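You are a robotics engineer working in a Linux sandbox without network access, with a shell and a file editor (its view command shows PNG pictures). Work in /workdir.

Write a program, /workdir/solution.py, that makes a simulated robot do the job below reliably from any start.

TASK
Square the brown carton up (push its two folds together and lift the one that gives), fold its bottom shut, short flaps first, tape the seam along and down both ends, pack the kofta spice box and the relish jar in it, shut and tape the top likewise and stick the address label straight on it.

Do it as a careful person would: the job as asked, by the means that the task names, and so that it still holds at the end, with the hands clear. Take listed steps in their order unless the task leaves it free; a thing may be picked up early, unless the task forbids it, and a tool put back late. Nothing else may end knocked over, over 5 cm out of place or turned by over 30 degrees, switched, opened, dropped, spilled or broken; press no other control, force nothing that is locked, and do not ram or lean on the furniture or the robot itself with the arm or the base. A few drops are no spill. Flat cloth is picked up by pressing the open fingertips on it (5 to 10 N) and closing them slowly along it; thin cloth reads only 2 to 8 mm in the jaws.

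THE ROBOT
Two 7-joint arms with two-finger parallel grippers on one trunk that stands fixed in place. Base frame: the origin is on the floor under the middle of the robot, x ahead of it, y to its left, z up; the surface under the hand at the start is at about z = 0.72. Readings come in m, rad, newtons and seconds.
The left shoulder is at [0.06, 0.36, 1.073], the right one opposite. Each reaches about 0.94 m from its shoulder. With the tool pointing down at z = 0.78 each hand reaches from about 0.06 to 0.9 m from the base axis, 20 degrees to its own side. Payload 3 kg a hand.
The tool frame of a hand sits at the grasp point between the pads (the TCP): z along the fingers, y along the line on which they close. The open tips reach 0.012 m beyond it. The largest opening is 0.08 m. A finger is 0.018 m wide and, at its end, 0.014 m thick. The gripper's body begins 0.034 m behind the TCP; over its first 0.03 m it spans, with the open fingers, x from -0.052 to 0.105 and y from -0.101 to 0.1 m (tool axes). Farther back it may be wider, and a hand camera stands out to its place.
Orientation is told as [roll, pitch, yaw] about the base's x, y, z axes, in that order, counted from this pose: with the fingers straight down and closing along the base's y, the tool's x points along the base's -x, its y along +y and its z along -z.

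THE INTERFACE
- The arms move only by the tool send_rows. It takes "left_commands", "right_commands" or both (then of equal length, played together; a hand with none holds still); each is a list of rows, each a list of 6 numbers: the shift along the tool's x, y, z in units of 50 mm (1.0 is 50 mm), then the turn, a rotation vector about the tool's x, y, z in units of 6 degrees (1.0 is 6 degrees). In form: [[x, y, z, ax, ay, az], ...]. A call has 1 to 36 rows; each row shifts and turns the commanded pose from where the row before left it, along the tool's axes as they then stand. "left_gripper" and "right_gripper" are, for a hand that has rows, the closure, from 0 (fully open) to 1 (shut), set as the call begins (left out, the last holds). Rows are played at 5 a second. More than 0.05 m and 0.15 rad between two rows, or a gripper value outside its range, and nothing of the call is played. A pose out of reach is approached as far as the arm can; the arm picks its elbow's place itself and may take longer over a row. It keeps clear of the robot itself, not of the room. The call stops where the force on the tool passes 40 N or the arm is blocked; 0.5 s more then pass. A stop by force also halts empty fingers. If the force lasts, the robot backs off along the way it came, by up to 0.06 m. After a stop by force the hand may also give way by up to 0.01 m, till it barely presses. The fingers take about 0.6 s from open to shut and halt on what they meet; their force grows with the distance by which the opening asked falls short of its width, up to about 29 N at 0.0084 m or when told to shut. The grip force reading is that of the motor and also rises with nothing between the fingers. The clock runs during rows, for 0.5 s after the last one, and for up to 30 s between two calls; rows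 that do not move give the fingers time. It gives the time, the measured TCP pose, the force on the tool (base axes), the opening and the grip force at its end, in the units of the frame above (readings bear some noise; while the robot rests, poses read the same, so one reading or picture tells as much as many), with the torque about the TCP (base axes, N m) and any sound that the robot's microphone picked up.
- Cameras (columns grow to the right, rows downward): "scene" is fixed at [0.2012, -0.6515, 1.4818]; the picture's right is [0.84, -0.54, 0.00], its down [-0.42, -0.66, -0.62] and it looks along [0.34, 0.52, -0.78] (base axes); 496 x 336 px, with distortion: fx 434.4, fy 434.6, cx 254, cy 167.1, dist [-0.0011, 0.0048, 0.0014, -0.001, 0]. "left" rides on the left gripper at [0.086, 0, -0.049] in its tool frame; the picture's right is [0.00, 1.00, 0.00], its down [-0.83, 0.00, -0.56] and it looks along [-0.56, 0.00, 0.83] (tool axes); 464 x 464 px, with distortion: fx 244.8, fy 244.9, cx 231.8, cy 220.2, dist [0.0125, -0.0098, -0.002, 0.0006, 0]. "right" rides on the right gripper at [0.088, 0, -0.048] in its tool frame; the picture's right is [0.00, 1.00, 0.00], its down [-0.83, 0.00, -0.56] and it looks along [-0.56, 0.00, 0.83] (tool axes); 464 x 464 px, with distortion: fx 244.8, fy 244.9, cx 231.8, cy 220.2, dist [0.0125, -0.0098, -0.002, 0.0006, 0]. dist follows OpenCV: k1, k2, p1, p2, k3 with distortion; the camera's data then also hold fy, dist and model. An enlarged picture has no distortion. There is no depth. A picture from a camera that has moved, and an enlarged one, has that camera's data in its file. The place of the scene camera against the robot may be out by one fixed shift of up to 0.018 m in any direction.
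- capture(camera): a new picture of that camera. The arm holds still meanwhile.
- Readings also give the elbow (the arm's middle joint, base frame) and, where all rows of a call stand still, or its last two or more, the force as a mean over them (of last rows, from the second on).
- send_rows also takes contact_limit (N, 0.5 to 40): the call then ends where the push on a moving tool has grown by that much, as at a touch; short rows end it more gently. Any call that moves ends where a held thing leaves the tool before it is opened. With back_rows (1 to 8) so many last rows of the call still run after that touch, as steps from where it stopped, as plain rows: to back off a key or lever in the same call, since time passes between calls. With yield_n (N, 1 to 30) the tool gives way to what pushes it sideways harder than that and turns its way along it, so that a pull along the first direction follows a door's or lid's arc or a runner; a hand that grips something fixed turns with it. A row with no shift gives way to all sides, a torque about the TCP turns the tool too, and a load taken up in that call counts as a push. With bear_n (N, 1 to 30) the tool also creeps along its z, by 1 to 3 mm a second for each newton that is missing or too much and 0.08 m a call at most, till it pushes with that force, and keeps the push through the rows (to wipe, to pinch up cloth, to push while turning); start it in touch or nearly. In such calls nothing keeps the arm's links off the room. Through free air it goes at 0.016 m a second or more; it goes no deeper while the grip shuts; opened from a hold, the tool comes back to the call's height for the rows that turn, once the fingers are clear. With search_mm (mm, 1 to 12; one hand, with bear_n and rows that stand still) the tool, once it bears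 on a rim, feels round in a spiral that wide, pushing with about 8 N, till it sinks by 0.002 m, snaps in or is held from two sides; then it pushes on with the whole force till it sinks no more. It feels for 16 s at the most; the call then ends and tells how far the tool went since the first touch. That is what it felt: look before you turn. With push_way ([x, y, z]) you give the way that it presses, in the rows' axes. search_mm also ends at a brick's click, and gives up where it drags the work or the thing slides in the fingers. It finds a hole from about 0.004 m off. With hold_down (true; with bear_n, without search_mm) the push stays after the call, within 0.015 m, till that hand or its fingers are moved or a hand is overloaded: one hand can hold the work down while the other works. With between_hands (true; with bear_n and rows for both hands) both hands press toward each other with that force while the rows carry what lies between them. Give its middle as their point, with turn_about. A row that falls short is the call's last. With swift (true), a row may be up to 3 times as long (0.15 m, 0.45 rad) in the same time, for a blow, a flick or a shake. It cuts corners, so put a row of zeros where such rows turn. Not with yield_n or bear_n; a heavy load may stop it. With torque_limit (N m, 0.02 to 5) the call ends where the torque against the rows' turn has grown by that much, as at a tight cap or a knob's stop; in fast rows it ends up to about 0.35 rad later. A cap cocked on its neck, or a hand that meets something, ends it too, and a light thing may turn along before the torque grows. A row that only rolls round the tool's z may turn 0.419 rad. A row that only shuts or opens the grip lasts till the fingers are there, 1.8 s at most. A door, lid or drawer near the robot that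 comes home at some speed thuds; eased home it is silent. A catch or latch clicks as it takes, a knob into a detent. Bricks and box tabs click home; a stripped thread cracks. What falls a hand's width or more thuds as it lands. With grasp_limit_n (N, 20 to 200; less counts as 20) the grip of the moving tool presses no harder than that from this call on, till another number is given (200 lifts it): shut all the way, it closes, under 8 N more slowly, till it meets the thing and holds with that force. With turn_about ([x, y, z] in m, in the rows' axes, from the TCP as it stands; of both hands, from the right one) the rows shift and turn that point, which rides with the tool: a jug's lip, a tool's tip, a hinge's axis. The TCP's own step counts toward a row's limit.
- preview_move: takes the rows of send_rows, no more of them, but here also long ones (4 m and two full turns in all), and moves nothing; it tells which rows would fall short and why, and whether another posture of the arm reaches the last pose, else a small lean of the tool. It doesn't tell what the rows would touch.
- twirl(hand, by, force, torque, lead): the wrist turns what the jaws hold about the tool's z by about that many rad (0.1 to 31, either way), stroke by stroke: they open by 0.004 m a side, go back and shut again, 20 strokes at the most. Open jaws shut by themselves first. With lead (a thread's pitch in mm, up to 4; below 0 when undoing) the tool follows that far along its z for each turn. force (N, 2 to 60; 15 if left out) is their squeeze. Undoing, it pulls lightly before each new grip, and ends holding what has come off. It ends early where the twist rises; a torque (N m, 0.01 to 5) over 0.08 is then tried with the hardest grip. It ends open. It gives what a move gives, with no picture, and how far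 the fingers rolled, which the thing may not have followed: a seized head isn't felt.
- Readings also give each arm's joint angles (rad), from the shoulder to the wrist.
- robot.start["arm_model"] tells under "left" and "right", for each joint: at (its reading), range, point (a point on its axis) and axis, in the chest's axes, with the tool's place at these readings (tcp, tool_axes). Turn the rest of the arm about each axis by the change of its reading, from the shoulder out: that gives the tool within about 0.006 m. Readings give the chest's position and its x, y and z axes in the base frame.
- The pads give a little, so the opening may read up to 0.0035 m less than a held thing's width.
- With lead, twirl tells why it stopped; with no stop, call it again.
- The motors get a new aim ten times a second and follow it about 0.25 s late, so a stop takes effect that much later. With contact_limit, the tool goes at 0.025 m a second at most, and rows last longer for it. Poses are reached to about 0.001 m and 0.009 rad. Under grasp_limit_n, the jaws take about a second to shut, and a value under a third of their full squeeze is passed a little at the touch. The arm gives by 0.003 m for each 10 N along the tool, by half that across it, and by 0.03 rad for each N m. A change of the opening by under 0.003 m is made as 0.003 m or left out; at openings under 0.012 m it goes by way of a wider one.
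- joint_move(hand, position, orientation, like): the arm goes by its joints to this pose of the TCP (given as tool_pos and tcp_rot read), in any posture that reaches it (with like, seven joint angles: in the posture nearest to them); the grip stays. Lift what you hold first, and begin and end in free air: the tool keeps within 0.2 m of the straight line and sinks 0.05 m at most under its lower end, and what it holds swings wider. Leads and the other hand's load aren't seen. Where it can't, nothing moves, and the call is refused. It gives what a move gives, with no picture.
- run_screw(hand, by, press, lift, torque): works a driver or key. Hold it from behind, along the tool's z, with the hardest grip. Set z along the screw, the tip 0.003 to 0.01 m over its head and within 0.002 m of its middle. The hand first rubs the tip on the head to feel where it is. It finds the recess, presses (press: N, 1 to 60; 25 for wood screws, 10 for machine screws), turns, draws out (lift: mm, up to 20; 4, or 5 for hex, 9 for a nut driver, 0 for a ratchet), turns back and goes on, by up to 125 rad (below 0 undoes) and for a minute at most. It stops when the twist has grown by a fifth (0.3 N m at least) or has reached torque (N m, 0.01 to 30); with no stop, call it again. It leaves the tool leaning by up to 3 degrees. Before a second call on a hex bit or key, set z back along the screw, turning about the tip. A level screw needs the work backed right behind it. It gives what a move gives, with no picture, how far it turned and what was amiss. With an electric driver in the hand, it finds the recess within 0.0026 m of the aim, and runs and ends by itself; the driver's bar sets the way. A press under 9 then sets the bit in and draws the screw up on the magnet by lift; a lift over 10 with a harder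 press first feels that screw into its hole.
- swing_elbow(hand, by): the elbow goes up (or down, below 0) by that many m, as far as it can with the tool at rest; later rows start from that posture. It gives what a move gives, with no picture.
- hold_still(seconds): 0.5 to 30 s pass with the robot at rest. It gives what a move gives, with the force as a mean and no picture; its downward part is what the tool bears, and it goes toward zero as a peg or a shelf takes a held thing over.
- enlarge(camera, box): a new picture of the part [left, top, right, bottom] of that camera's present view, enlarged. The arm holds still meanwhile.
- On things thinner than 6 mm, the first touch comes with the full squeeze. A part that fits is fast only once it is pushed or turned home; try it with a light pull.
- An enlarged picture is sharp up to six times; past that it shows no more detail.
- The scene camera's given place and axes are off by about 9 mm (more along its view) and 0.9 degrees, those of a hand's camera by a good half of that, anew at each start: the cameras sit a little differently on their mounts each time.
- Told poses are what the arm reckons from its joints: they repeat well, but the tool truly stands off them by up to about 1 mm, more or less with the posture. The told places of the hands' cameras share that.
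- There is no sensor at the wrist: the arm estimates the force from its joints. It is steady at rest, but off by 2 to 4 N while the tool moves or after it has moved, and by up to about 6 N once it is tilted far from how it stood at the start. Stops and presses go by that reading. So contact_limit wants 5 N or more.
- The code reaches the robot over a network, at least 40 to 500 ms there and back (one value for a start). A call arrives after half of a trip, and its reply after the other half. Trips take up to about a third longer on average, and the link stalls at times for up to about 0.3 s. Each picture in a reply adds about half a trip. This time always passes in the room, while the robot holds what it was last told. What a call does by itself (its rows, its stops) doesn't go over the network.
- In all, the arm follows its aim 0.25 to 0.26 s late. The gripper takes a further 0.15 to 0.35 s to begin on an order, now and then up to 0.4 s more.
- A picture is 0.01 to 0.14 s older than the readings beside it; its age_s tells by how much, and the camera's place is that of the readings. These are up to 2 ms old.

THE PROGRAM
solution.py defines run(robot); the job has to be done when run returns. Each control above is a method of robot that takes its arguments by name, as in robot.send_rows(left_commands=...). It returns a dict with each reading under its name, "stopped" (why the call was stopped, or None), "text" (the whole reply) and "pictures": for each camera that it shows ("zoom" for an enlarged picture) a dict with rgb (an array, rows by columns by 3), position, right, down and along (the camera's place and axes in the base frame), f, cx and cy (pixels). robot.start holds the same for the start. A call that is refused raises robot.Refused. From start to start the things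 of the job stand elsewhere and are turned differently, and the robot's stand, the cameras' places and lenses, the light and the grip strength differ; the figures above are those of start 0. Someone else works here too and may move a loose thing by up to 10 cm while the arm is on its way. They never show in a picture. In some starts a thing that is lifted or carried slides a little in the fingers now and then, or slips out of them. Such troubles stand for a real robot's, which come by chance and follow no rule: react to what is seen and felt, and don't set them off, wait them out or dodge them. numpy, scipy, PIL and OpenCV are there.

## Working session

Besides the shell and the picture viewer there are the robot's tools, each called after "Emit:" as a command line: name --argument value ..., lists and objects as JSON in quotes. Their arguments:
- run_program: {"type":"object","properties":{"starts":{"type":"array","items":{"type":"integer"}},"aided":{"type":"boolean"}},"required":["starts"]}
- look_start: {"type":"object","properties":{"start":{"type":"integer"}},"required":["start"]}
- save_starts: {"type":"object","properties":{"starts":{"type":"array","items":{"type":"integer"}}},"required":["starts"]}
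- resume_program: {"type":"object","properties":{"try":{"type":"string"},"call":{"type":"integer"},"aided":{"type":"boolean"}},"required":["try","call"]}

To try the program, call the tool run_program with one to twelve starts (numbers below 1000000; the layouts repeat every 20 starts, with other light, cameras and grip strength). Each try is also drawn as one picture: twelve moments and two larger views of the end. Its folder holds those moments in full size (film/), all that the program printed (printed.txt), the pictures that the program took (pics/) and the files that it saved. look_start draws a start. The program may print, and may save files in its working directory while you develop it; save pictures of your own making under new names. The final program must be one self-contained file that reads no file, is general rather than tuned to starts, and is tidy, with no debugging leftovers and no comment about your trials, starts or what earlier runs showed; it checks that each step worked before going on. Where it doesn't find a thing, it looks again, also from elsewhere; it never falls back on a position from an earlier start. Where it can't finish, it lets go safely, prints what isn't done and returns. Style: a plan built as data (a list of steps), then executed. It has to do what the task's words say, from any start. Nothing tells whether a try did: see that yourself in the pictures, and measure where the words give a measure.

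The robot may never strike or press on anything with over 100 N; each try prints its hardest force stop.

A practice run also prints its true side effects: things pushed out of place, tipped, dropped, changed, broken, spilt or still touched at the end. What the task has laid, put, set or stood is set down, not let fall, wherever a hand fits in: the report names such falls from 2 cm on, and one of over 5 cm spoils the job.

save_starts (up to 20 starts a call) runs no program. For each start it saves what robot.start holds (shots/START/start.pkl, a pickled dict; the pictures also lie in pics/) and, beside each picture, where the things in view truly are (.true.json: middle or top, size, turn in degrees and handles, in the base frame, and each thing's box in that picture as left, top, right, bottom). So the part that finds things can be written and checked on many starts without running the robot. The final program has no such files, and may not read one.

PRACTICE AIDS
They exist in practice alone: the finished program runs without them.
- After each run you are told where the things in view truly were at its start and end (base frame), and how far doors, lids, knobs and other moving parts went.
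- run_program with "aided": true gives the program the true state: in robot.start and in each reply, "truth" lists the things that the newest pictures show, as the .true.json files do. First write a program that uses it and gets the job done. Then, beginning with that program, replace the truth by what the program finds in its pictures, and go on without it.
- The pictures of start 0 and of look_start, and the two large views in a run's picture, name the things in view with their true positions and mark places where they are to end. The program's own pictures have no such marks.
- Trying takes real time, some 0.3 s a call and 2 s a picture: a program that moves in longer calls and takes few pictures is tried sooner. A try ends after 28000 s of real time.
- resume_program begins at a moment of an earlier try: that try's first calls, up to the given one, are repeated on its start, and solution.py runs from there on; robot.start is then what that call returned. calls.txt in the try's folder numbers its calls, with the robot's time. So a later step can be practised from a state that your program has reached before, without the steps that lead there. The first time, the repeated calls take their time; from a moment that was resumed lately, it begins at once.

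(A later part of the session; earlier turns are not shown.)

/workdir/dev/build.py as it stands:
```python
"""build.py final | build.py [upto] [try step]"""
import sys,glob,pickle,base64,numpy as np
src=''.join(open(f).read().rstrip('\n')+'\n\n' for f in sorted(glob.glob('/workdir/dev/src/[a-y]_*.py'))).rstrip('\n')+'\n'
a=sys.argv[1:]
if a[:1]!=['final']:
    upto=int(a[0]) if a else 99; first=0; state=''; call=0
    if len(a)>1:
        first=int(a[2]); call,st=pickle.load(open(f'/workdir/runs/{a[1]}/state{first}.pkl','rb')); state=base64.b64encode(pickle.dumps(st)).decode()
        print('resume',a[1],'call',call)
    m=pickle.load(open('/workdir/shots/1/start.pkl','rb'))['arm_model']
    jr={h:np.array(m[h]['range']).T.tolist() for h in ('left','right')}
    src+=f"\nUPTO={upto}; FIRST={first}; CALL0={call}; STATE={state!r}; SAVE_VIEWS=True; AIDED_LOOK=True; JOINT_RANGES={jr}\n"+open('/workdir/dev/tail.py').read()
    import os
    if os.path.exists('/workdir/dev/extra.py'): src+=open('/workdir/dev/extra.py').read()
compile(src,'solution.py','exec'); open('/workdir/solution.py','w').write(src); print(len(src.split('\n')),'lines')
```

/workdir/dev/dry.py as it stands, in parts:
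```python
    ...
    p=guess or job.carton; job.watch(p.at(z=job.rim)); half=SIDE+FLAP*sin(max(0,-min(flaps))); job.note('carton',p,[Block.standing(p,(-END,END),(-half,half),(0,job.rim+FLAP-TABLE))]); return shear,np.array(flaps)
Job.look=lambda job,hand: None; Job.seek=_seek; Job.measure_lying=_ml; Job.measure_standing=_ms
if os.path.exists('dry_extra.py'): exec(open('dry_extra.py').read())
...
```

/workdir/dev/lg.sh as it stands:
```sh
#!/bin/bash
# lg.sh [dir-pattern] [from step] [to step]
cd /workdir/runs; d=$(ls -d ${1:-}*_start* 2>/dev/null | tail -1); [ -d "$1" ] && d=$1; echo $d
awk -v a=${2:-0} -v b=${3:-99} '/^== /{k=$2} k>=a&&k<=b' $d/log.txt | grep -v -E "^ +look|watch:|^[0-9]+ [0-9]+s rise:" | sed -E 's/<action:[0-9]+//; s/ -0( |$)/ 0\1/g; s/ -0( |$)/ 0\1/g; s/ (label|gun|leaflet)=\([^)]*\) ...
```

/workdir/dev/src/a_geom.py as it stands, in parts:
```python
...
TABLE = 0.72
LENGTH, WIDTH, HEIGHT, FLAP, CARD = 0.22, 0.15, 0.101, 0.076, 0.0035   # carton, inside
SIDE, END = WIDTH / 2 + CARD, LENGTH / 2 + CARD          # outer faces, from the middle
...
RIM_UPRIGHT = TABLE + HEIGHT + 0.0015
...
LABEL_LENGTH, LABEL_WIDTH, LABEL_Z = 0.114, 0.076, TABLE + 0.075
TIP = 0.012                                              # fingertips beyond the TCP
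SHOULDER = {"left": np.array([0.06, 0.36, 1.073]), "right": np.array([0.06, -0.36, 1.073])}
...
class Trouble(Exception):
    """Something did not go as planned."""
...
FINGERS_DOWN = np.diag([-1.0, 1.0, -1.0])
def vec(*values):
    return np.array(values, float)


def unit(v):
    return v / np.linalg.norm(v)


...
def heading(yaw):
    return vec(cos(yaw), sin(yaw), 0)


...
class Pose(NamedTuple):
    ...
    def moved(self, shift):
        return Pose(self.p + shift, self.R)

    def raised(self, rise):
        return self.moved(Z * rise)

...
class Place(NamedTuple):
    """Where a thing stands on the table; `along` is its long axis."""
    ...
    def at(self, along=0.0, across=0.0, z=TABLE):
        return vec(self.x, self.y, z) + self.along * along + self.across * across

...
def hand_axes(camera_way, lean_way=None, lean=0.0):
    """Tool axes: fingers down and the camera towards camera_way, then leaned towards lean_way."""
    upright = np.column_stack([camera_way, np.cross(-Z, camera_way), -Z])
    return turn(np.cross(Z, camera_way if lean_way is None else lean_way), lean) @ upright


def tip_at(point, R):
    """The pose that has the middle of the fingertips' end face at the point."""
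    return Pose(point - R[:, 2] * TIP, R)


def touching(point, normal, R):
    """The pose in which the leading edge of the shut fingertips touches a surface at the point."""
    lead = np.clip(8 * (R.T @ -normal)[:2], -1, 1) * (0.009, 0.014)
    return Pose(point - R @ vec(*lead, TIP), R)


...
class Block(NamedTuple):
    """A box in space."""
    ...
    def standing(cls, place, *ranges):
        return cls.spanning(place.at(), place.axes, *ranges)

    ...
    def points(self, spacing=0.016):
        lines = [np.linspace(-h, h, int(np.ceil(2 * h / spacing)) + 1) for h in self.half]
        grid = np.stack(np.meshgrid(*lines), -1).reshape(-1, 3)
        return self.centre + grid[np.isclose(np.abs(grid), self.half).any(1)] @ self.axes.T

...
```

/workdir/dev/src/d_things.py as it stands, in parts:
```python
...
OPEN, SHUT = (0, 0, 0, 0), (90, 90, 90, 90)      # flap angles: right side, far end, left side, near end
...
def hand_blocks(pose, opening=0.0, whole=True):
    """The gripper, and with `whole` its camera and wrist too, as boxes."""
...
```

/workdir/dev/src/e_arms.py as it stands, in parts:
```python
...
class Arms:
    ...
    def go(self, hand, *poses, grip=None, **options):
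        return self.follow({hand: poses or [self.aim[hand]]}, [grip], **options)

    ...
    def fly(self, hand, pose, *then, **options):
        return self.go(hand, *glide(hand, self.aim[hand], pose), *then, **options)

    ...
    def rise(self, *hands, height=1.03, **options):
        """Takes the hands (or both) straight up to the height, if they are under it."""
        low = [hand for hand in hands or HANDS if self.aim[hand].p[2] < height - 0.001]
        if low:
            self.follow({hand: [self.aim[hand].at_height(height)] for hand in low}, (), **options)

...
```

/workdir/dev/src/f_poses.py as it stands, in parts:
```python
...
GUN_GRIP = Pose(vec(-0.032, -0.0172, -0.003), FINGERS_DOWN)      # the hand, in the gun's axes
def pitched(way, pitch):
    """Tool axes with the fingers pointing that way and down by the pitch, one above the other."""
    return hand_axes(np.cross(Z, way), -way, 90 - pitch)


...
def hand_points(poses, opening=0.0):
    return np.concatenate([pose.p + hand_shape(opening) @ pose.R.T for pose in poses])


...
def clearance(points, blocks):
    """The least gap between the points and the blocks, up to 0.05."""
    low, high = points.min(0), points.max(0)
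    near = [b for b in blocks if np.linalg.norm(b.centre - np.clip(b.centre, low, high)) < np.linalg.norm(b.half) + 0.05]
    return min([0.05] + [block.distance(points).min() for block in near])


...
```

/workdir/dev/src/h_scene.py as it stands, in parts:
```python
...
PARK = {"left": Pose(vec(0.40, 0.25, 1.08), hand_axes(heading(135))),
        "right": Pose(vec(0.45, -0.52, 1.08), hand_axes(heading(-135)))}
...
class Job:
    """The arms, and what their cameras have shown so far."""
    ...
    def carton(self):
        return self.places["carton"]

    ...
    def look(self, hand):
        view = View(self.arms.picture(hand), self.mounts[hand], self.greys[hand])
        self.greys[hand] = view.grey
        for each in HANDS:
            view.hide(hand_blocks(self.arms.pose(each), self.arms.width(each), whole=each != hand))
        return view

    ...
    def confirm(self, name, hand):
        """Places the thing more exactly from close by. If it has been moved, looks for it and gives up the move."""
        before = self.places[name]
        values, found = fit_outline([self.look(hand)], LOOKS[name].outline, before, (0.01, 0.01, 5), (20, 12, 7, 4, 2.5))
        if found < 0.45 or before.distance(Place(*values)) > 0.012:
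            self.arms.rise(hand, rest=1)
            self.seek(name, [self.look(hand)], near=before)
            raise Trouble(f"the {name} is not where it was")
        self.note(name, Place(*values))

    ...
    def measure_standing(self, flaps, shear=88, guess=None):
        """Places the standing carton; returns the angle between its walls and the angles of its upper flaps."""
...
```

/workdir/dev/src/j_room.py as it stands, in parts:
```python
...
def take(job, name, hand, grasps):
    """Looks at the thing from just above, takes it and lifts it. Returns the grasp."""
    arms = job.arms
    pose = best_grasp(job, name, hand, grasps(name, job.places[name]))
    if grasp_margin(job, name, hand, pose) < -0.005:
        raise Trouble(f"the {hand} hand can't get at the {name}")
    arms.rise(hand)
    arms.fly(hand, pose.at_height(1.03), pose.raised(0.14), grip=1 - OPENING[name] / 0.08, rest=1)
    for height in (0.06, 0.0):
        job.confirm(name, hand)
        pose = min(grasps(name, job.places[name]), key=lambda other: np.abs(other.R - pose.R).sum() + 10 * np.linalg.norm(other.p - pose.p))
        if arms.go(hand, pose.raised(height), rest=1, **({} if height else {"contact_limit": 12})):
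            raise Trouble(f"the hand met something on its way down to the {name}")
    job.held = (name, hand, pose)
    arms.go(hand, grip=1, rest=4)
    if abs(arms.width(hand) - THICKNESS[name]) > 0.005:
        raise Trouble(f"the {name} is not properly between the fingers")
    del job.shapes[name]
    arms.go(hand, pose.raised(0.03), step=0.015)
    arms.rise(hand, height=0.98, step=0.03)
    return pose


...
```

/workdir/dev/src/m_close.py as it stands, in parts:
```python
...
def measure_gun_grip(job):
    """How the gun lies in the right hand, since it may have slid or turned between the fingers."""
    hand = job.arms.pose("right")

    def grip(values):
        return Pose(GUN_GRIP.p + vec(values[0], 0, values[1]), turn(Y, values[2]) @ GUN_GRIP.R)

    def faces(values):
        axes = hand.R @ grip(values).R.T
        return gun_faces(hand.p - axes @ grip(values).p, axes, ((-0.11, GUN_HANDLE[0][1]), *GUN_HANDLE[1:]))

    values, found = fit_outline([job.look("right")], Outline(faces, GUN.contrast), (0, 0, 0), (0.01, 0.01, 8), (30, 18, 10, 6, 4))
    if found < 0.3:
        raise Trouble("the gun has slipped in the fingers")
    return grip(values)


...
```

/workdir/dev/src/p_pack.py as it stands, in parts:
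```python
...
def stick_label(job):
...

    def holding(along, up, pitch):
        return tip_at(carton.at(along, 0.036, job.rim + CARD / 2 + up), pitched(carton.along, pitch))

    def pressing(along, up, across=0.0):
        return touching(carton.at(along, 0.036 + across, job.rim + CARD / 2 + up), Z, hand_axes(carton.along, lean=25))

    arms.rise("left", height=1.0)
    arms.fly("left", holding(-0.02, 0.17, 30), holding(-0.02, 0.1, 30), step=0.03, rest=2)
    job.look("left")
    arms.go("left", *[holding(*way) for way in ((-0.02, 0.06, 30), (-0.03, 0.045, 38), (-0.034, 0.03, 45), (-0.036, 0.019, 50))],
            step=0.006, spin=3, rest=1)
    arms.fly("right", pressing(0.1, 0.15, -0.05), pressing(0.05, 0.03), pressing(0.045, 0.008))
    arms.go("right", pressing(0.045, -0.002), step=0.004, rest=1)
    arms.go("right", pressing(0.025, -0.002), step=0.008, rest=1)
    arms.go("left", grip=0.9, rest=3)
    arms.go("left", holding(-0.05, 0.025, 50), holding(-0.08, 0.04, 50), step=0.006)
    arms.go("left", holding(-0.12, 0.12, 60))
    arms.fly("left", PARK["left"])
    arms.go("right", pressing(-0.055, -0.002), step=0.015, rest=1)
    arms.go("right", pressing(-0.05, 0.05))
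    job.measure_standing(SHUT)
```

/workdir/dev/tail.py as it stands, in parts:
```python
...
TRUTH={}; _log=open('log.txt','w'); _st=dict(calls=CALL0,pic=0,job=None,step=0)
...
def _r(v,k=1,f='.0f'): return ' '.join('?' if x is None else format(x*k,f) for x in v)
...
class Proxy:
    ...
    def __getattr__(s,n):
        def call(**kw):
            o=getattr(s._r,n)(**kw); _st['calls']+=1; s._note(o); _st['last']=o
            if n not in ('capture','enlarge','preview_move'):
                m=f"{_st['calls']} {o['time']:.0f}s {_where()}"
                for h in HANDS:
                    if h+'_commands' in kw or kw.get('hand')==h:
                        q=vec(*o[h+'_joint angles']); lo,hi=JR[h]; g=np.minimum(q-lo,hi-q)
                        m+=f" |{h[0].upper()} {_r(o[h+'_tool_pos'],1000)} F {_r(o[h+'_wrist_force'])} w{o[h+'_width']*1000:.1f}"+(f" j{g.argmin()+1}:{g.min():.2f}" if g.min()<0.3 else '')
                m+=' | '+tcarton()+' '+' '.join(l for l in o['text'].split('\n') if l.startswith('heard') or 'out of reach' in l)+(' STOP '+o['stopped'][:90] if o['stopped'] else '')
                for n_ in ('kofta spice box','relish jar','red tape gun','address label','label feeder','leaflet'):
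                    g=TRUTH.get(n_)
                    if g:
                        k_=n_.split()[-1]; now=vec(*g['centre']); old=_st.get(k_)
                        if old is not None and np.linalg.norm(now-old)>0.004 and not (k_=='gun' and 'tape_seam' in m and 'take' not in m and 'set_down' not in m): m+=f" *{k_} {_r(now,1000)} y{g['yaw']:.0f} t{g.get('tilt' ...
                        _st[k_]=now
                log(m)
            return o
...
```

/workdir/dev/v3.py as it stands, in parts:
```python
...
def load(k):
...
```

View /tmp/m.png

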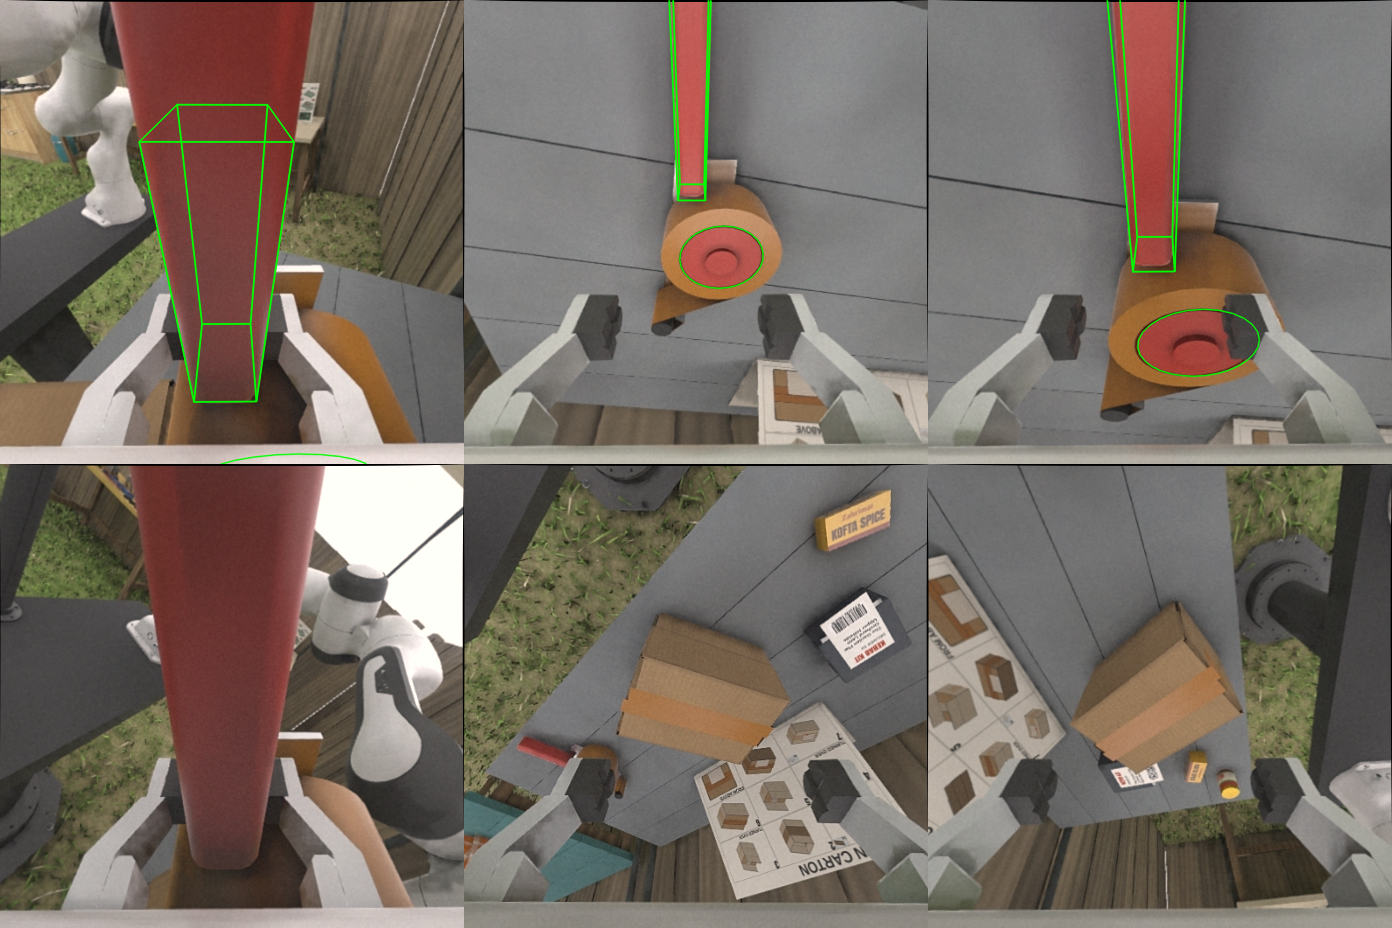

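```bash
cd /workdir/dev && python - <<'E'
s=open('src/h_scene.py').read()
s=s.replace("if found < 0.45 or","if found < 0.25 or")
open('src/h_scene.py','w').write(s)
s=open('src/m_close.py').read()
s=s.replace('''        raise Trouble("the gun has slipped in the fingers")
    return grip(values)''','''        pass
    return GUN_GRIP''')
open('src/m_close.py','w').write(s)
s=open('src/j_room.py').read()
s=s.replace('''    del job.shapes[name]
''','''    del job.shapes[name]
    if name == "gun":
        measure_gun_grip(job)
''')
open('src/j_room.py','w').write(s)
s=open('tail.py').read()
s=s.replace("""                for n_ in (""","""                J=_st['job']; H=J and J.held
                if H and H[0]!='carton':
                    g=TRUTH.get({'jar':'relish jar','box':'kofta spice box','gun':'red tape gun'}[H[0]]); h=H[1]
                    if g and g is not _st.get('lastg'):
                        _st['lastg']=g; R_=Rotation.from_euler('xyz',o[h+'_tcp_rot']).as_matrix()@FINGERS_DOWN; d=R_.T@(vec(*g['centre'])-o[h+'_tool_pos'])
                        if np.abs(d-_st.get('inhand',9)).max()>0.0025: m+=f" inhand {_r(d,1000)} t{g.get('tilt')}"; _st['inhand']=d
                for n_ in (""")
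s=s.replace("and not (k_=='gun' and 'tape_seam' in m and 'take' not in m and 'set_down' not in m)","and not (H and H[0]==k_)")
open('tail.py','w').write(s)
E
python build.py 99 073_start1 17
```

```text
resume 073_start1 call 277
1701 lines
```

Emit:
resume_program --try "073_start1" --call 277 --aided true

```text
start 1: the program ran to its end; ended at 658 s after 25 calls; force stops 1, the hardest at 49 N; side effects: none; picture: runs/074_start1/film.png
truly, at the start (base frame, m): brown carton middle [0.55, -0.175, 0.722], turned -90.0 degrees; kofta spice box middle [0.508, 0.16, 0.74], turned 68.0 degrees; brown carton inside top [0.505, -0.175, 0.798], turned -90.0 degrees; relish jar middle [0.414, 0.169, 0.752], turned 52.0 degrees; address label middle [0.645, 0.08, 0.795], turned -90.0 degrees; brown carton back wall middle [0.55, -0.325, 0.731], turned to 178.0 degrees (shut 90.0, open 0.0); brown carton left wall middle [0.55, -0.14, 0.728], turned to 2.0 degrees (shut 90.0, open 0.0); brown carton back top flap middle [0.639, -0.325, 0.731], turned to 0.0 degrees (shut 90.0, open 0.0); brown carton front top flap middle [0.639, -0.175, 0.722], turned to 0.0 degrees (shut 90.0, open 0.0); brown carton left top flap middle [0.635, -0.14, 0.728], turned to 0.0 degrees (shut 90.0, open 0.0); brown carton back bottom flap middle [0.461, -0.325, 0.731], turned to 0.0 degrees (shut 90.0, open 0.0); brown carton front bottom flap middle [0.461, -0.175, 0.722], turned to 0.0 degrees (shut 90.0, open 0.0); label feeder middle [0.671, 0.08, 0.757], turned -90.0 degrees; brown carton left bottom flap middle [0.465, -0.14, 0.728], turned to 0.0 degrees (shut 90.0, open 0.0); brown carton right bottom flap middle [0.465, -0.36, 0.724], turned to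 -0.0 degrees (shut 90.0, open 0.0); leaflet middle [0.899, -0.25, 0.853], turned -90.0 degrees
truly, at the end (base frame, m): brown carton middle [0.507, -0.125, 0.772], turned 9.0 degrees; kofta spice box middle [0.526, -0.231, 0.743], turned 97.0 degrees; brown carton inside top [0.519, -0.201, 0.728], turned 9.0 degrees; relish jar middle [0.514, -0.152, 0.755], turned -168.0 degrees; address label middle [0.645, 0.08, 0.795], turned -90.0 degrees; brown carton front top flap middle [0.512, -0.153, 0.848], turned to 48.7 degrees (shut 90.0, open 0.0); brown carton left top flap middle [0.448, -0.211, 0.82], turned to 88.2 degrees (shut 90.0, open 0.0); brown carton back top flap middle [0.53, -0.248, 0.848], turned to 48.8 degrees (shut 90.0, open 0.0); brown carton left wall middle [0.41, -0.218, 0.772], turned to 88.3 degrees (shut 90.0, open 0.0); brown carton right top flap middle [0.594, -0.19, 0.82], turned to 88.2 degrees (shut 90.0, open 0.0); brown carton back wall middle [0.535, -0.276, 0.772], turned to 91.7 degrees (shut 90.0, open 0.0); brown carton left bottom flap middle [0.448, -0.211, 0.725], turned to 89.7 degrees (shut 90.0, open 0.0); red tape gun middle [0.52, -0.603, 0.749], turned 11.0 degrees; brown carton front bottom flap middle [0.513, -0.163, 0.722], turned to 90.0 degrees (shut 90.0, open 0.0); brown carton back bottom flap middle [0.529, -0.238, 0.722], turned to 90.0 degrees (shut 90.0, open 0.0); brown carton right wall middle [0.632, -0.184, 0.772], turned to 88.3 degrees (shut 90.0, open 0.0)
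truly, parts that move: brown carton back wall turns from 90 (shut) to 0 (open) degrees: 178 at the start, 91.7 to 178 on the way, 91.7 at the end; brown carton left wall turns from 90 (shut) to 0 (open) degrees: 2 at the start, 2 to 88.3 on the way, 88.3 at the end; brown carton back top flap turns from 90 (shut) to 0 (open) degrees: 0 at the start, -50.8 to 90.5 on the way, 48.8 at the end; brown carton front top flap turns from 90 (shut) to 0 (open) degrees: 0 at the start, -50.6 to 90.2 on the way, 48.7 at the end; brown carton left top flap turns from 90 (shut) to 0 (open) degrees: 0 at the start, 0 to 124.4 on the way, 88.2 at the end; brown carton back bottom flap turns from 90 (shut) to 0 (open) degrees: 0 at the start, 0 to 90.1 on the way, 90 at the end; brown carton front bottom flap turns from 90 (shut) to 0 (open) degrees: 0 at the start, 0 to 90.2 on the way, 90 at the end; brown carton left bottom flap turns from 90 (shut) to 0 (open) degrees: 0 at the start, 0 to 89.9 on the way, 89.7 at the end
Stopped: left hand out of reach, approached as far as the arm can: row 4 (row 4: the arm would meet the other arm; short by 0.02 m and 0.0 rad). Not d
```

```bash
/workdir/dev/lg.sh "" 17
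```

```text
074_start1
== 17 tape the top (call 277)
278 606s tape_seam:1375 |R 452 -518 1080 F 0 0 1 w80.0 | c 487 -102 772 y25 t90 w88 t 88 88 39 49 
279 610s take:1112<tape_seam:1376 |R 487 -627 886 F 0 -2 1 w56.1 | = 
   fit confirm:985<take:1114 [ 0.5154 -0.6037 10.2505] 0.62
281 612s take:1116<tape_seam:1376 |R 488 -626 806 F -1 0 1 w56.1 | = 
   fit confirm:985<take:1114 [ 0.5146 -0.603  10.751 ] 0.34
283 616s take:1116<tape_seam:1376 |R 488 -625 746 F 0 -2 0 w56.1 | = 
284 618s take:1119<tape_seam:1376 |R 487 -625 746 F 0 -2 0 w21.8 | =  inhand -32 17 -3 t0
   fit measure_gun_grip:1360<take:1124 [-0.0147  0.0074  0.5611] 0.29
286 619s take:1125<tape_seam:1376 |R 487 -626 776 F 1 0 -3 w22.1 | = 
288 626s hold_seam:1345<tape_seam:1377 |L 445 -209 884 F -1 0 0 w79.6 | c 487 -102 772 y25 t90 w88 t 88 88 40 49 
289 629s hold_seam:1346<tape_seam:1377 |L 445 -211 837 F -2 -1 16 w78.3 | c 487 -102 772 y25 t90 w88 t 90 90 90 89 
291 637s tape_seam:1380 |R 683 -89 1032 F -2 0 1 w21.8 | = 
   fit measure_gun_grip:1360<tape_seam:1381 [ 0.0077  0.0045 -4.8745] 0.57
293 640s roll:1373<tape_seam:1383 |R 680 -90 938 F -2 -1 1 w21.8 j1:0.09 | c 487 -101 772 y25 t90 w88 t 90 90 90 89  STOP stopped in row 6 (left hand): the force on the tool passed its limit at 49 N (the readin
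!! TROUBLE Trouble('stopped in row 6 (left hand): the force on the tool passed its limit at 49 N (the readings are from after the stop) (forearm on the other arm); the commanded pose is now the measured one') 6
295 646s let_go:1555 |R 487 -627 979 F -1 -1 -2 w21.8 | c 507 -125 772 y9 t90 w88 t 90 90 85 85  inhand -37 17 5 t11 *box 526 -231 743 y97 t0 *jar 514 -152 755 y-169 t0
296 649s set_down:1135<let_go:1556 |R 487 -627 767 F -1 -1 -1 w21.8 j1:0.22 | c 507 -125 772 y9 t90 w88 t 90 90 85 84  inhand -37 18 2 t6
297 651s set_down:1136<let_go:1556 |R 487 -627 747 F -1 -1 -1 w22.1 j1:0.23 | c 507 -125 772 y9 t90 w88 t 89 89 81 81  STOP stopped in row 1 (right hand): the force on the tool changed by as much as was asked; 
298 653s set_down:1137<let_go:1556 |R 487 -627 746 F -1 -1 1 w56.1 j1:0.23 | = 
299 654s let_go:1557 |R 488 -626 886 F 0 -1 -1 w56.1 | c 507 -125 772 y9 t90 w88 t 89 89 81 80 
   cpu 1s  carton=(0.521,-0.172,26)[13,26,17] jar=(0.427,0.245,0)[-87,397] box=(0.421,0.120,66)[279,237,-31] | c 507 -125 772 y9 t90 w88 t 88 88 49 49
```

```bash
cd /workdir/dev && python - <<'E'
import pickle,numpy as np
s=pickle.load(open('/workdir/shots/1/start.pkl','rb'))
for h in ('left','right'):
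    m=s['arm_model'][h]; print(h); 
    for k in m: print(' ',k,np.round(m[k],3).tolist() if not isinstance(m[k],str) else m[k])
print([k for k in s])
E
tail -5 ../runs/074_start1/calls.txt | cut -c1-300
```

```text
left
  at [0.329, -0.049, 0.097, 2.334, 0.006, 0.856, 0.421]
  range [[-2.862, 2.862], [-1.728, 1.728], [-2.862, 2.862], [0.105, 3.037], [-2.862, 2.862], [-0.576, 3.124], [-3.648, 2.077]]
  point [[0.06, 0.36, 0.0], [0.06, 0.36, 0.0], [0.046, 0.365, 0.316], [0.12, 0.331, 0.32], [0.434, 0.19, 0.13], [0.434, 0.19, 0.13], [0.514, 0.153, 0.023]]
  axis [[0.0, 0.0, -1.0], [0.323, 0.946, 0.0], [0.046, -0.016, -0.999], [0.413, 0.911, 0.005], [-0.689, 0.309, 0.656], [0.41, 0.912, 0.0], [-0.0, 0.0, 1.0]]
298 652.8 s send_rows
299 654.3 s send_rows
300 654.5 s capture
301 657.5 s send_rows
302 657.7 s captureTraceback (most recent call last):
  File "<stdin>", line 5, in <module>
    return _wrapfunc(a, 'round', decimals=decimals, out=out)
    return _wrapit(obj, method, *args, **kwds)
    result = getattr(arr, method)(*args, **kwds)
numpy._core._exceptions._UFuncOutputCastingError: Cannot cast ufunc 'multiply' output from dtype('float64') to dtype('bool') with casting rule 'same_kind'
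```

```bash
cd /workdir/dev && cat e43.py; cat ../runs/064_start*/printed.txt | cut -c1-200 | head -30; python - <<'E'
import pickle,numpy as np
s=pickle.load(open('/workdir/shots/1/start.pkl','rb')); m=s['arm_model']['right']
for k in ('at','range','axis'): print(k,np.round(m[k],2).tolist())
E
```

```text
def lab(b,tag):
    t=b.truth['address label']; print(tag,t['centre'],t['yaw'],t['tilt'],t['foot_top_z'],'F',b.force('left'),b.force('right'),'w',b.last['left_width'],[l for l in b.last['text'].split('\n') if 'heard' in l],b.truth['brown carton']['centre'])
def pitched(d,p): p=np.radians(p); return frame(d*np.cos(p)-Z*np.sin(p),x=np.cross(Z,d))
def run(robot):
    b=Bot(robot); b.shot('scene'); b.shot('left'); b.shot('right')
    C,A,N=cpose(b,0); C[2]=0.899; L=C+N*0.036
    def H(a,z,p): R=pitched(A,p); return L+A*a+Z*z-R[:,2]*0.012,R
    def P(a,lat,z,tilt=25): R=lean_hand(A,tilt); return tip_on(L+A*a+N*lat+Z*z,Z,R,V(0.009,0))
    fly(b,'right',P(0.1,-0.05,0.15),grip=1)
    b.go('left',[up(b.cmd['left'],0.1),H(-0.02,0.1,30)],pad=2); b.shot('left'); b.shot('right','c0'); lab(b,'over')
    for k,(a,z,p) in enumerate(((-0.02,0.07,30),(-0.02,0.06,30),(-0.03,0.045,38),(-0.034,0.03,45),(-0.036,0.019,50))):
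        b.go('left',H(a,z,p),step=0.008,turn=4,pad=2); b.shot('left',f'd{k}'); lab(b,z)
    b.go('right',[P(0.05,0,0.03),P(0.045,0,0.008)],pad=1)
    b.go('right',P(0.045,0,-0.002),step=0.004,pad=2); lab(b,'press')
    b.go('right',P(0.025,0,-0.002),step=0.008,pad=2); lab(b,'press')
    b.go('left',H(-0.036,0.019,50),grip=0.9,pad=3); b.shot('left','e0'); lab(b,'open')
    b.go('left',H(-0.05,0.025,50),step=0.004,pad=2); b.shot('left','e1'); lab(b,'back')
    b.go('left',H(-0.08,0.04,50),step=0.008,pad=2); b.shot('left','e2'); lab(b,'back')
    b.go('left',[H(-0.12,0.1,60),(L+V(-0.1,0.25,0.2),down(-75))]); 
    b.go('right',P(-0.055,0,-0.002),step=0.015,pad=1); lab(b,'wipe')
    b.go('right',[P(-0.05,0,0.05),P(0,-0.1,0.15)]); b.shot('right','e3'); lab(b,'free'); print(L,mg(b))
over [0.609, -0.117, 0.969] -86.0 43 [0.933, 1.006] F [ 2.3 -0.1  0.5] [-1.3  1.9 -3. ] w 0.0003 [] [0.599, -0.231, 0.846]
0.07 [0.609, -0.117, 0.94] -86.0 43 [0.903, 0.976] F [1.2 1.8 1.8] [-1.   1.7 -3. ] w 0.0003 [] [0.599, -0.231, 0.846]
0.06 [0.612, -0.116, 0.932] -86.0 38 [0.899, 0.966] F [0.1 1.8 1.7] [-1.1  2.  -3.1] w 0.0003 [] [0.599, -0.231, 0.846]
0.045 [0.607, -0.117, 0.926] -86.0 28 [0.899, 0.953] F [ 0.9  0.1 -0.2] [-1.   1.9 -3.2] w 0.0003 [] [0.599, -0.231, 0.846]
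0.03 [0.604, -0.117, 0.918] -86.0 14 [0.899, 0.938] F [2.  0.3 1.2] [-1.   1.7 -3.2] w 0.0003 [] [0.599, -0.23, 0.846]
0.019 [0.602, -0.117, 0.914] -86.0 0 [0.899, 0.928] F [ 0.4 -0.3  2.2] [-0.8  1.6 -3.5] w 0.0003 [] [0.597, -0.231, 0.846]
press [0.602, -0.117, 0.914] -86.0 0 [0.899, 0.928] F [0.5 0.2 2.3] [-4.  -1.5  8.5] w 0.0003 [] [0.597, -0.231, 0.846]
press [0.601, -0.118, 0.914] -86.0 0 [0.899, 0.929] F [-2.6  0.1  2.8] [4.9 0.6 5.2] w 0.0003 [] [0.595, -0.231, 0.846]
open [0.599, -0.118, 0.912] -86.0 0 [0.899, 0.926] F [ 0.3 -0.1  0. ] [3.7 0.4 5.8] w 0.0086 [] [0.595, -0.231, 0.846]
back [0.594, -0.118, 0.9] -86.0 0 [0.899, 0.9] F [-0.3 -1.3 -0.7] [3.5 0.4 5.9] w 0.0086 [] [0.595, -0.231, 0.846]
back [0.594, -0.118, 0.9] -86.0 0 [0.899, 0.9] F [ 1.3 -0.3  0.4] [3.3 0.2 6.1] w 0.0086 [] [0.595, -0.231, 0.846]
  NOTE left hand out of reach, approached as far as the arm can: row 4 (row 4: the arm would meet the other arm; short by 0.03 m and 0.052 rad)
at [0.16, 0.02, 0.08, 2.26, -0.0, 0.86, 0.24]
range [[-2.86, 2.86], [-1.73, 1.73], [-2.86, 2.86], [0.1, 3.04], [-2.86, 2.86], [-0.58, 3.12], [-3.65, 2.08]]
axis [[0.0, 0.0, 1.0], [-0.15, 0.99, 0.0], [0.02, 0.0, 1.0], [-0.24, 0.97, 0.0], [0.73, 0.18, -0.66], [-0.24, 0.97, 0.0], [0.0, 0.0, -1.0]]
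```

```bash
cd /workdir/dev && python - <<'E'
s=open('src/p_pack.py').read()
a=s.index('    def holding(along')
s=s[:a]+'''    def holding(along, up, pitch):
        return tip_at(carton.at(along, LABEL_ACROSS, job.rim + CARD / 2 + up), pitched(carton.along, pitch))

    def pinning(up):
        return touching(carton.at(0.042, LABEL_ACROSS - 0.014, job.rim + CARD / 2 + up), Z, hand_axes(carton.across, lean=-42))

    def wiping(along, up):
        return touching(carton.at(along, LABEL_ACROSS, job.rim + CARD / 2 + up), Z, hand_axes(-carton.along, lean=-25))

    arms.rise("left", height=1.0)
    arms.fly("left", holding(-0.02, 0.17, 30), holding(-0.02, 0.1, 30), step=0.03, rest=2)
    job.look("left")
    arms.go("left", *[holding(*way) for way in ((-0.02, 0.06, 30), (-0.03, 0.045, 38), (-0.034, 0.03, 45), (-0.036, 0.019, 50))],
            step=0.006, spin=3, rest=1)
    beside = pinning(0.012).moved(-carton.across * 0.12)
    arms.fly("right", beside.raised(0.12), beside, pinning(0.012))
    arms.go("right", pinning(-0.003), step=0.004, rest=1)
    arms.go("left", grip=0.9, rest=3)
    arms.go("left", holding(-0.05, 0.025, 50), holding(-0.08, 0.04, 50), step=0.006)
    arms.go("left", holding(-0.12, 0.12, 60).moved(carton.across * 0.08))
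    arms.fly("left", PARK["left"])
    arms.go("right", pinning(0.06))
    for grip in (1, 0.52):
        arms.fly("right", wiping(0.05, 0.06), wiping(0.05, 0.01), grip=grip, rest=2)
        arms.go("right", wiping(0.05, -0.002), step=0.004, rest=1)
        arms.go("right", wiping(-0.055, -0.002), step=0.012, rest=1)
        arms.go("right", wiping(-0.055, 0.06))
    job.measure_standing(SHUT)
'''
open('src/p_pack.py','w').write(s)
s=open('src/a_geom.py').read()
s=s.replace("TIP = 0.012 ","LABEL_ACROSS = 0.034                                     # its place on the lid, as on the leaflet\nTIP = 0.012 ")
open('src/a_geom.py','w').write(s)
s=open('tail.py').read()
s=s.replace("""w{o[h+'_width']*1000:.1f}\"""","""w{o[h+'_width']*1000:.1f} e{swivel(h,o):.0f}\"""")
s=s.replace("class Proxy:","""def swivel(h,o):
    R_=Rotation.from_euler('xyz',o[h+'_tcp_rot']).as_matrix()@FINGERS_DOWN; a=unit(vec(*o[h+'_tool_pos'])-R_[:,2]*.21-SHOULDER[h]); side=unit(np.cross(Z,a)); up=np.cross(a,side); e=vec(*o[h+'_elbow'])-SHOULDER[h]
    return np.degrees(np.arctan2(e@side*(1 if h=='left' else -1),e@up))
class Proxy:""")
open('tail.py','w').write(s)
s=open('dry.py').read()
s=s.replace("Job.look=lambda job,hand: None;","import lib; lib.measure_gun_grip=lambda job: GUN_GRIP\nJob.look=lambda job,hand: None; Job.confirm=lambda job,name,hand: None;")
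open('dry.py','w').write(s)
E
(timeout 500 python dry.py kin 1 2 2>&1 | cut -c1-1000) & (timeout 500 python dry.py kin 4 5 2>&1 | cut -c1-1000); wait; python build.py 99
```

```text
4 slide 95 sq 17 stand [ 0.48 -0.18] work [ 0.48 -0.22 25.  ] room 20 reach 22 moves 2 t=708s cpu 17 7 fold_by_edge:1323 hands 0.005; 7 fold_long_flaps:1337 hands 0.013; 11 take:1117 l-jar -0.002; 11 take:1120 l-jar 0.003; 16 fold_by_edge:1323 hands 0.005; 16 fold_long_flaps:1337 hands 0.013; 18 stick_label:1509 hands 0.001; 18 stick_label:1509 arms 0.210; 18 stick_label:1510 hands 0.001; 18 stick_label:1510 arms 0.204; 18 stick_label:1511 hands -0.000; 18 stick_label:1511 arms 0.204; 18 stick_label:1512 hands 0.013; 18 stick_label:1512 arms 0.194; 18 stick_label:1513 arms 0.200
5 slide 101 sq 9 stand [ 0.52 -0.1 ] work [ 0.52 -0.1  30.  ] room 20 reach 18 moves 1 t=687s cpu 15 7 fold_by_edge:1323 hands 0.005; 7 fold_long_flaps:1337 hands 0.013; 11 set_down:1136 lj3 0.000; 11 set_down:1137 lj3 0.042; 11 set_down:1138 lj3 0.062; 11 relocate:1168 lj3 0.066; 16 fold_by_edge:1323 hands 0.005; 16 fold_long_flaps:1337 hands 0.013; 18 stick_label:1509 hands 0.001; 18 stick_label:1509 arms 0.202; 18 stick_label:1510 hands 0.001; 18 stick_label:1510 arms 0.201; 18 stick_label:1511 hands -0.000; 18 stick_label:1511 arms 0.201; 18 stick_label:1512 hands 0.013; 18 stick_label:1512 arms 0.187; 18 stick_label:1513 arms 0.201
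1 slide 75 sq 16 stand [ 0.52 -0.14] work [ 0.52  -0.175 25.   ] room 32 reach 20 moves 2 t=704s cpu 18 7 fold_by_edge:1323 hands 0.005; 7 fold_long_flaps:1337 hands 0.013; 11 take:1117 l-label 0.003; 11 take:1117 l-jar 0.001; 11 take:1120 l-label 0.003; 11 take:1120 l-jar 0.001; 11 set_down:1136 lj3 0.055; 11 set_down:1137 lj3 0.025; 11 set_down:1138 lj3 0.040; 16 fold_by_edge:1323 hands 0.005; 16 fold_long_flaps:1337 hands 0.013; 18 stick_label:1509 hands 0.001; 18 stick_label:1509 arms 0.211; 18 stick_label:1510 hands 0.001; 18 stick_label:1510 arms 0.204; 18 stick_label:1511 hands -0.000; 18 stick_label:1511 arms 0.204; 18 stick_label:1512 hands 0.013; 18 stick_label:1512 arms 0.192; 18 stick_label:1513 arms 0.202
2 slide 64 sq 13 stand [ 0.48 -0.16] work [ 0.49 -0.16 30.  ] room 25 reach 21 moves 2 t=703s cpu 19 7 fold_by_edge:1323 hands 0.005; 7 fold_long_flaps:1337 hands 0.013; 9 turn_over:1308 lj5 0.073; 16 fold_by_edge:1323 hands 0.005; 16 fold_long_flaps:1337 hands 0.013; 18 stick_label:1487 lj5 0.016; 18 stick_label:1488 lj5 0.032; 18 stick_label:1489 lj5 0.050; 18 stick_label:1490 lj5 0.066; 18 stick_label:1503 lj5 0.022; 18 stick_label:1509 hands 0.001; 18 stick_label:1510 hands 0.001; 18 stick_label:1510 arms 0.214; 18 stick_label:1511 hands -0.000; 18 stick_label:1512 hands 0.013; 18 stick_label:1512 arms 0.207; 18 stick_label:1513 arms 0.214
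1712 lines
```

```bash
cd /workdir/dev && cat > t2.py <<'E'
from lib import *
c=Place(.52,-.175,25); rim=RIM_UPRIGHT
L=tip_at(c.at(-.036,LABEL_ACROSS,rim+CARD/2+.019),pitched(c.along,50)); LB=hand_blocks(L,0.008)
box=[Block.standing(c,(-END,END),(-SIDE,SIDE),(0,rim+CARD/2-TABLE))]
print('left-lid',clearance(hand_points([L]),box), 'left wrist',L.p-L.R[:,2]*.21)
for yaw in (90,105,120,135):
  for lean in (30,36,42,48):
    for off in (0,-.014,-.022):
        R=hand_axes(heading(c.yaw+yaw),lean=-lean); P=touching(c.at(.042,LABEL_ACROSS+off,rim+CARD/2),Z,R)
        body=np.concatenate([b.points() for b in hand_blocks(P)[:1]+hand_blocks(P)[5:]])
        print(yaw,lean,off,f"hands {clearance(hand_points([P]),LB)*1000:.0f} lid {clearance(body,box)*1000:.0f} wrists {np.linalg.norm(P.p-R[:,2]*.21-L.p+L.R[:,2]*.21):.3f}",end=' | ')
    print()
E
python t2.py
```

```text
left-lid 0.00935818585470194 left wrist [ 0.3437 -0.2197  1.0133]
90 30 0 hands -9 lid 28 wrists 0.244 | 90 30 -0.014 hands -1 lid 28 wrists 0.250 | 90 30 -0.022 hands 1 lid 28 wrists 0.254 | 
90 36 0 hands -7 lid 21 wrists 0.253 | 90 36 -0.014 hands 2 lid 21 wrists 0.260 | 90 36 -0.022 hands 2 lid 21 wrists 0.264 | 
90 42 0 hands -2 lid 14 wrists 0.263 | 90 42 -0.014 hands 0 lid 14 wrists 0.271 | 90 42 -0.022 hands 0 lid 14 wrists 0.275 | 
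90 48 0 hands 1 lid 6 wrists 0.274 | 90 48 -0.014 hands 1 lid 6 wrists 0.282 | 90 48 -0.022 hands 6 lid 6 wrists 0.287 | 
105 30 0 hands 2 lid 28 wrists 0.267 | 105 30 -0.014 hands 6 lid 28 wrists 0.272 | 105 30 -0.022 hands 4 lid 28 wrists 0.276 | 
105 36 0 hands 9 lid 21 wrists 0.279 | 105 36 -0.014 hands 5 lid 21 wrists 0.285 | 105 36 -0.022 hands 4 lid 21 wrists 0.289 | 
105 42 0 hands 8 lid 14 wrists 0.292 | 105 42 -0.014 hands 4 lid 14 wrists 0.299 | 105 42 -0.022 hands 3 lid 14 wrists 0.303 | 
105 48 0 hands 9 lid 6 wrists 0.305 | 105 48 -0.014 hands 8 lid 6 wrists 0.313 | 105 48 -0.022 hands 8 lid 6 wrists 0.317 | 
120 30 0 hands 2 lid 28 wrists 0.287 | 120 30 -0.014 hands -3 lid 28 wrists 0.291 | 120 30 -0.022 hands -3 lid 28 wrists 0.294 | 
120 36 0 hands 4 lid 21 wrists 0.302 | 120 36 -0.014 hands -1 lid 21 wrists 0.307 | 120 36 -0.022 hands -3 lid 21 wrists 0.310 | 
120 42 0 hands 3 lid 14 wrists 0.317 | 120 42 -0.014 hands -3 lid 14 wrists 0.323 | 120 42 -0.022 hands -3 lid 14 wrists 0.326 | 
120 48 0 hands 4 lid 6 wrists 0.332 | 120 48 -0.014 hands 4 lid 6 wrists 0.338 | 120 48 -0.022 hands 4 lid 6 wrists 0.342 | 
135 30 0 hands -1 lid 28 wrists 0.303 | 135 30 -0.014 hands -8 lid 28 wrists 0.306 | 135 30 -0.022 hands -11 lid 28 wrists 0.309 | 
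135 36 0 hands -4 lid 21 wrists 0.320 | 135 36 -0.014 hands -9 lid 21 wrists 0.324 | 135 36 -0.022 hands -10 lid 21 wrists 0.327 | 
135 42 0 hands -2 lid 14 wrists 0.337 | 135 42 -0.014 hands -8 lid 14 wrists 0.341 | 135 42 -0.022 hands -8 lid 14 wrists 0.344 | 
135 48 0 hands 1 lid 6 wrists 0.353 | 135 48 -0.014 hands 1 lid 6 wrists 0.358 | 135 48 -0.022 hands 1 lid 6 wrists 0.361 | 
```

```bash
cd /workdir/dev && sed -i 's/c.at(-.036,LABEL_ACROSS,rim+CARD\/2+.019),pitched(c.along,50)/c.at(-.054,LABEL_ACROSS,rim+CARD\/2+.017),pitched(c.along,38)/; s/c.at(.042,/c.at(.022,/; s/for off in (0,-.014,-.022)/for off in (0,-.014)/; s/(90,105,120,135)/(90,100,110,120)/; s/(30,36,42,48)/(30,36,42)/' t2.py; python t2.py
```

```text
left-lid 0.005179838695899219 left wrist [ 0.2981 -0.2409  0.9779]
90 30 0 hands -8 lid 28 wrists 0.275 | 90 30 -0.014 hands -1 lid 28 wrists 0.280 | 
90 36 0 hands -7 lid 21 wrists 0.281 | 90 36 -0.014 hands 3 lid 21 wrists 0.288 | 
90 42 0 hands -2 lid 14 wrists 0.289 | 90 42 -0.014 hands 4 lid 14 wrists 0.296 | 
100 30 0 hands 2 lid 28 wrists 0.291 | 100 30 -0.014 hands 10 lid 28 wrists 0.296 | 
100 36 0 hands 4 lid 21 wrists 0.300 | 100 36 -0.014 hands 12 lid 21 wrists 0.306 | 
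100 42 0 hands 9 lid 14 wrists 0.309 | 100 42 -0.014 hands 13 lid 14 wrists 0.316 | 
110 30 0 hands 12 lid 28 wrists 0.305 | 110 30 -0.014 hands 16 lid 28 wrists 0.310 | 
110 36 0 hands 18 lid 21 wrists 0.317 | 110 36 -0.014 hands 19 lid 21 wrists 0.322 | 
110 42 0 hands 21 lid 14 wrists 0.328 | 110 42 -0.014 hands 19 lid 14 wrists 0.334 | 
120 30 0 hands 17 lid 28 wrists 0.318 | 120 30 -0.014 hands 10 lid 28 wrists 0.323 | 
120 36 0 hands 18 lid 21 wrists 0.332 | 120 36 -0.014 hands 12 lid 21 wrists 0.336 | 
120 42 0 hands 18 lid 14 wrists 0.345 | 120 42 -0.014 hands 11 lid 14 wrists 0.350 | 
```

```bash
cd /workdir/dev && python - <<'E'
s=open('src/p_pack.py').read()
s=s.replace("carton.at(0.042, LABEL_ACROSS - 0.014, job.rim + CARD / 2 + up), Z, hand_axes(carton.across, lean=-42))","carton.at(0.022, LABEL_ACROSS - 0.004, job.rim + CARD / 2 + up), Z,\n                        hand_axes(heading(carton.yaw + 112), lean=-38))")
s=s.replace("holding(-0.02, 0.17, 30), holding(-0.02, 0.1, 30)","holding(-0.035, 0.17, 30), holding(-0.035, 0.1, 30)")
s=s.replace("((-0.02, 0.06, 30), (-0.03, 0.045, 38), (-0.034, 0.03, 45), (-0.036, 0.019, 50))","((-0.035, 0.06, 30), (-0.045, 0.045, 33), (-0.051, 0.03, 36), (-0.054, 0.018, 39))")
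s=s.replace("holding(-0.05, 0.025, 50), holding(-0.08, 0.04, 50)","holding(-0.07, 0.026, 39), holding(-0.1, 0.04, 39)")
s=s.replace('''    arms.go("left", holding(-0.12, 0.12, 60).moved(carton.across * 0.08))''','''    arms.go("left", holding(-0.1, 0.1, 45).moved(carton.across * 0.1))''')
s=s.replace("wiping(0.05,","wiping(0.034,").replace("wiping(-0.055,","wiping(-0.074,")
open('src/p_pack.py','w').write(s)
E
(timeout 500 python dry.py kin 1 2>&1 | cut -c1-1000) & (timeout 500 python dry.py kin 5 2>&1 | cut -c1-1000); wait; python build.py 99
```

```text
1 slide 75 sq 16 stand [ 0.52 -0.14] work [ 0.52  -0.175 25.   ] room 32 reach 20 moves 2 t=702s cpu 15 7 fold_by_edge:1323 hands 0.005; 7 fold_long_flaps:1337 hands 0.013; 11 take:1117 l-label 0.003; 11 take:1117 l-jar 0.001; 11 take:1120 l-label 0.003; 11 take:1120 l-jar 0.001; 11 set_down:1136 lj3 0.055; 11 set_down:1137 lj3 0.025; 11 set_down:1138 lj3 0.040; 16 fold_by_edge:1323 hands 0.005; 16 fold_long_flaps:1337 hands 0.013; 18 stick_label:1510 hands 0.014; 18 stick_label:1511 arms 0.210; 18 stick_label:1512 arms 0.210; 18 stick_label:1513 arms 0.209
5 slide 101 sq 9 stand [ 0.52 -0.1 ] work [ 0.52 -0.1  30.  ] room 20 reach 18 moves 1 t=687s cpu 19 7 fold_by_edge:1323 hands 0.005; 7 fold_long_flaps:1337 hands 0.013; 11 set_down:1136 lj3 0.000; 11 set_down:1137 lj3 0.042; 11 set_down:1138 lj3 0.062; 11 relocate:1168 lj3 0.066; 16 fold_by_edge:1323 hands 0.005; 16 fold_long_flaps:1337 hands 0.013; 18 stick_label:1510 hands 0.014; 18 stick_label:1510 arms 0.208; 18 stick_label:1511 arms 0.201; 18 stick_label:1512 arms 0.201; 18 stick_label:1513 arms 0.199; 18 stick_label:1514 arms 0.212
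1713 lines
```

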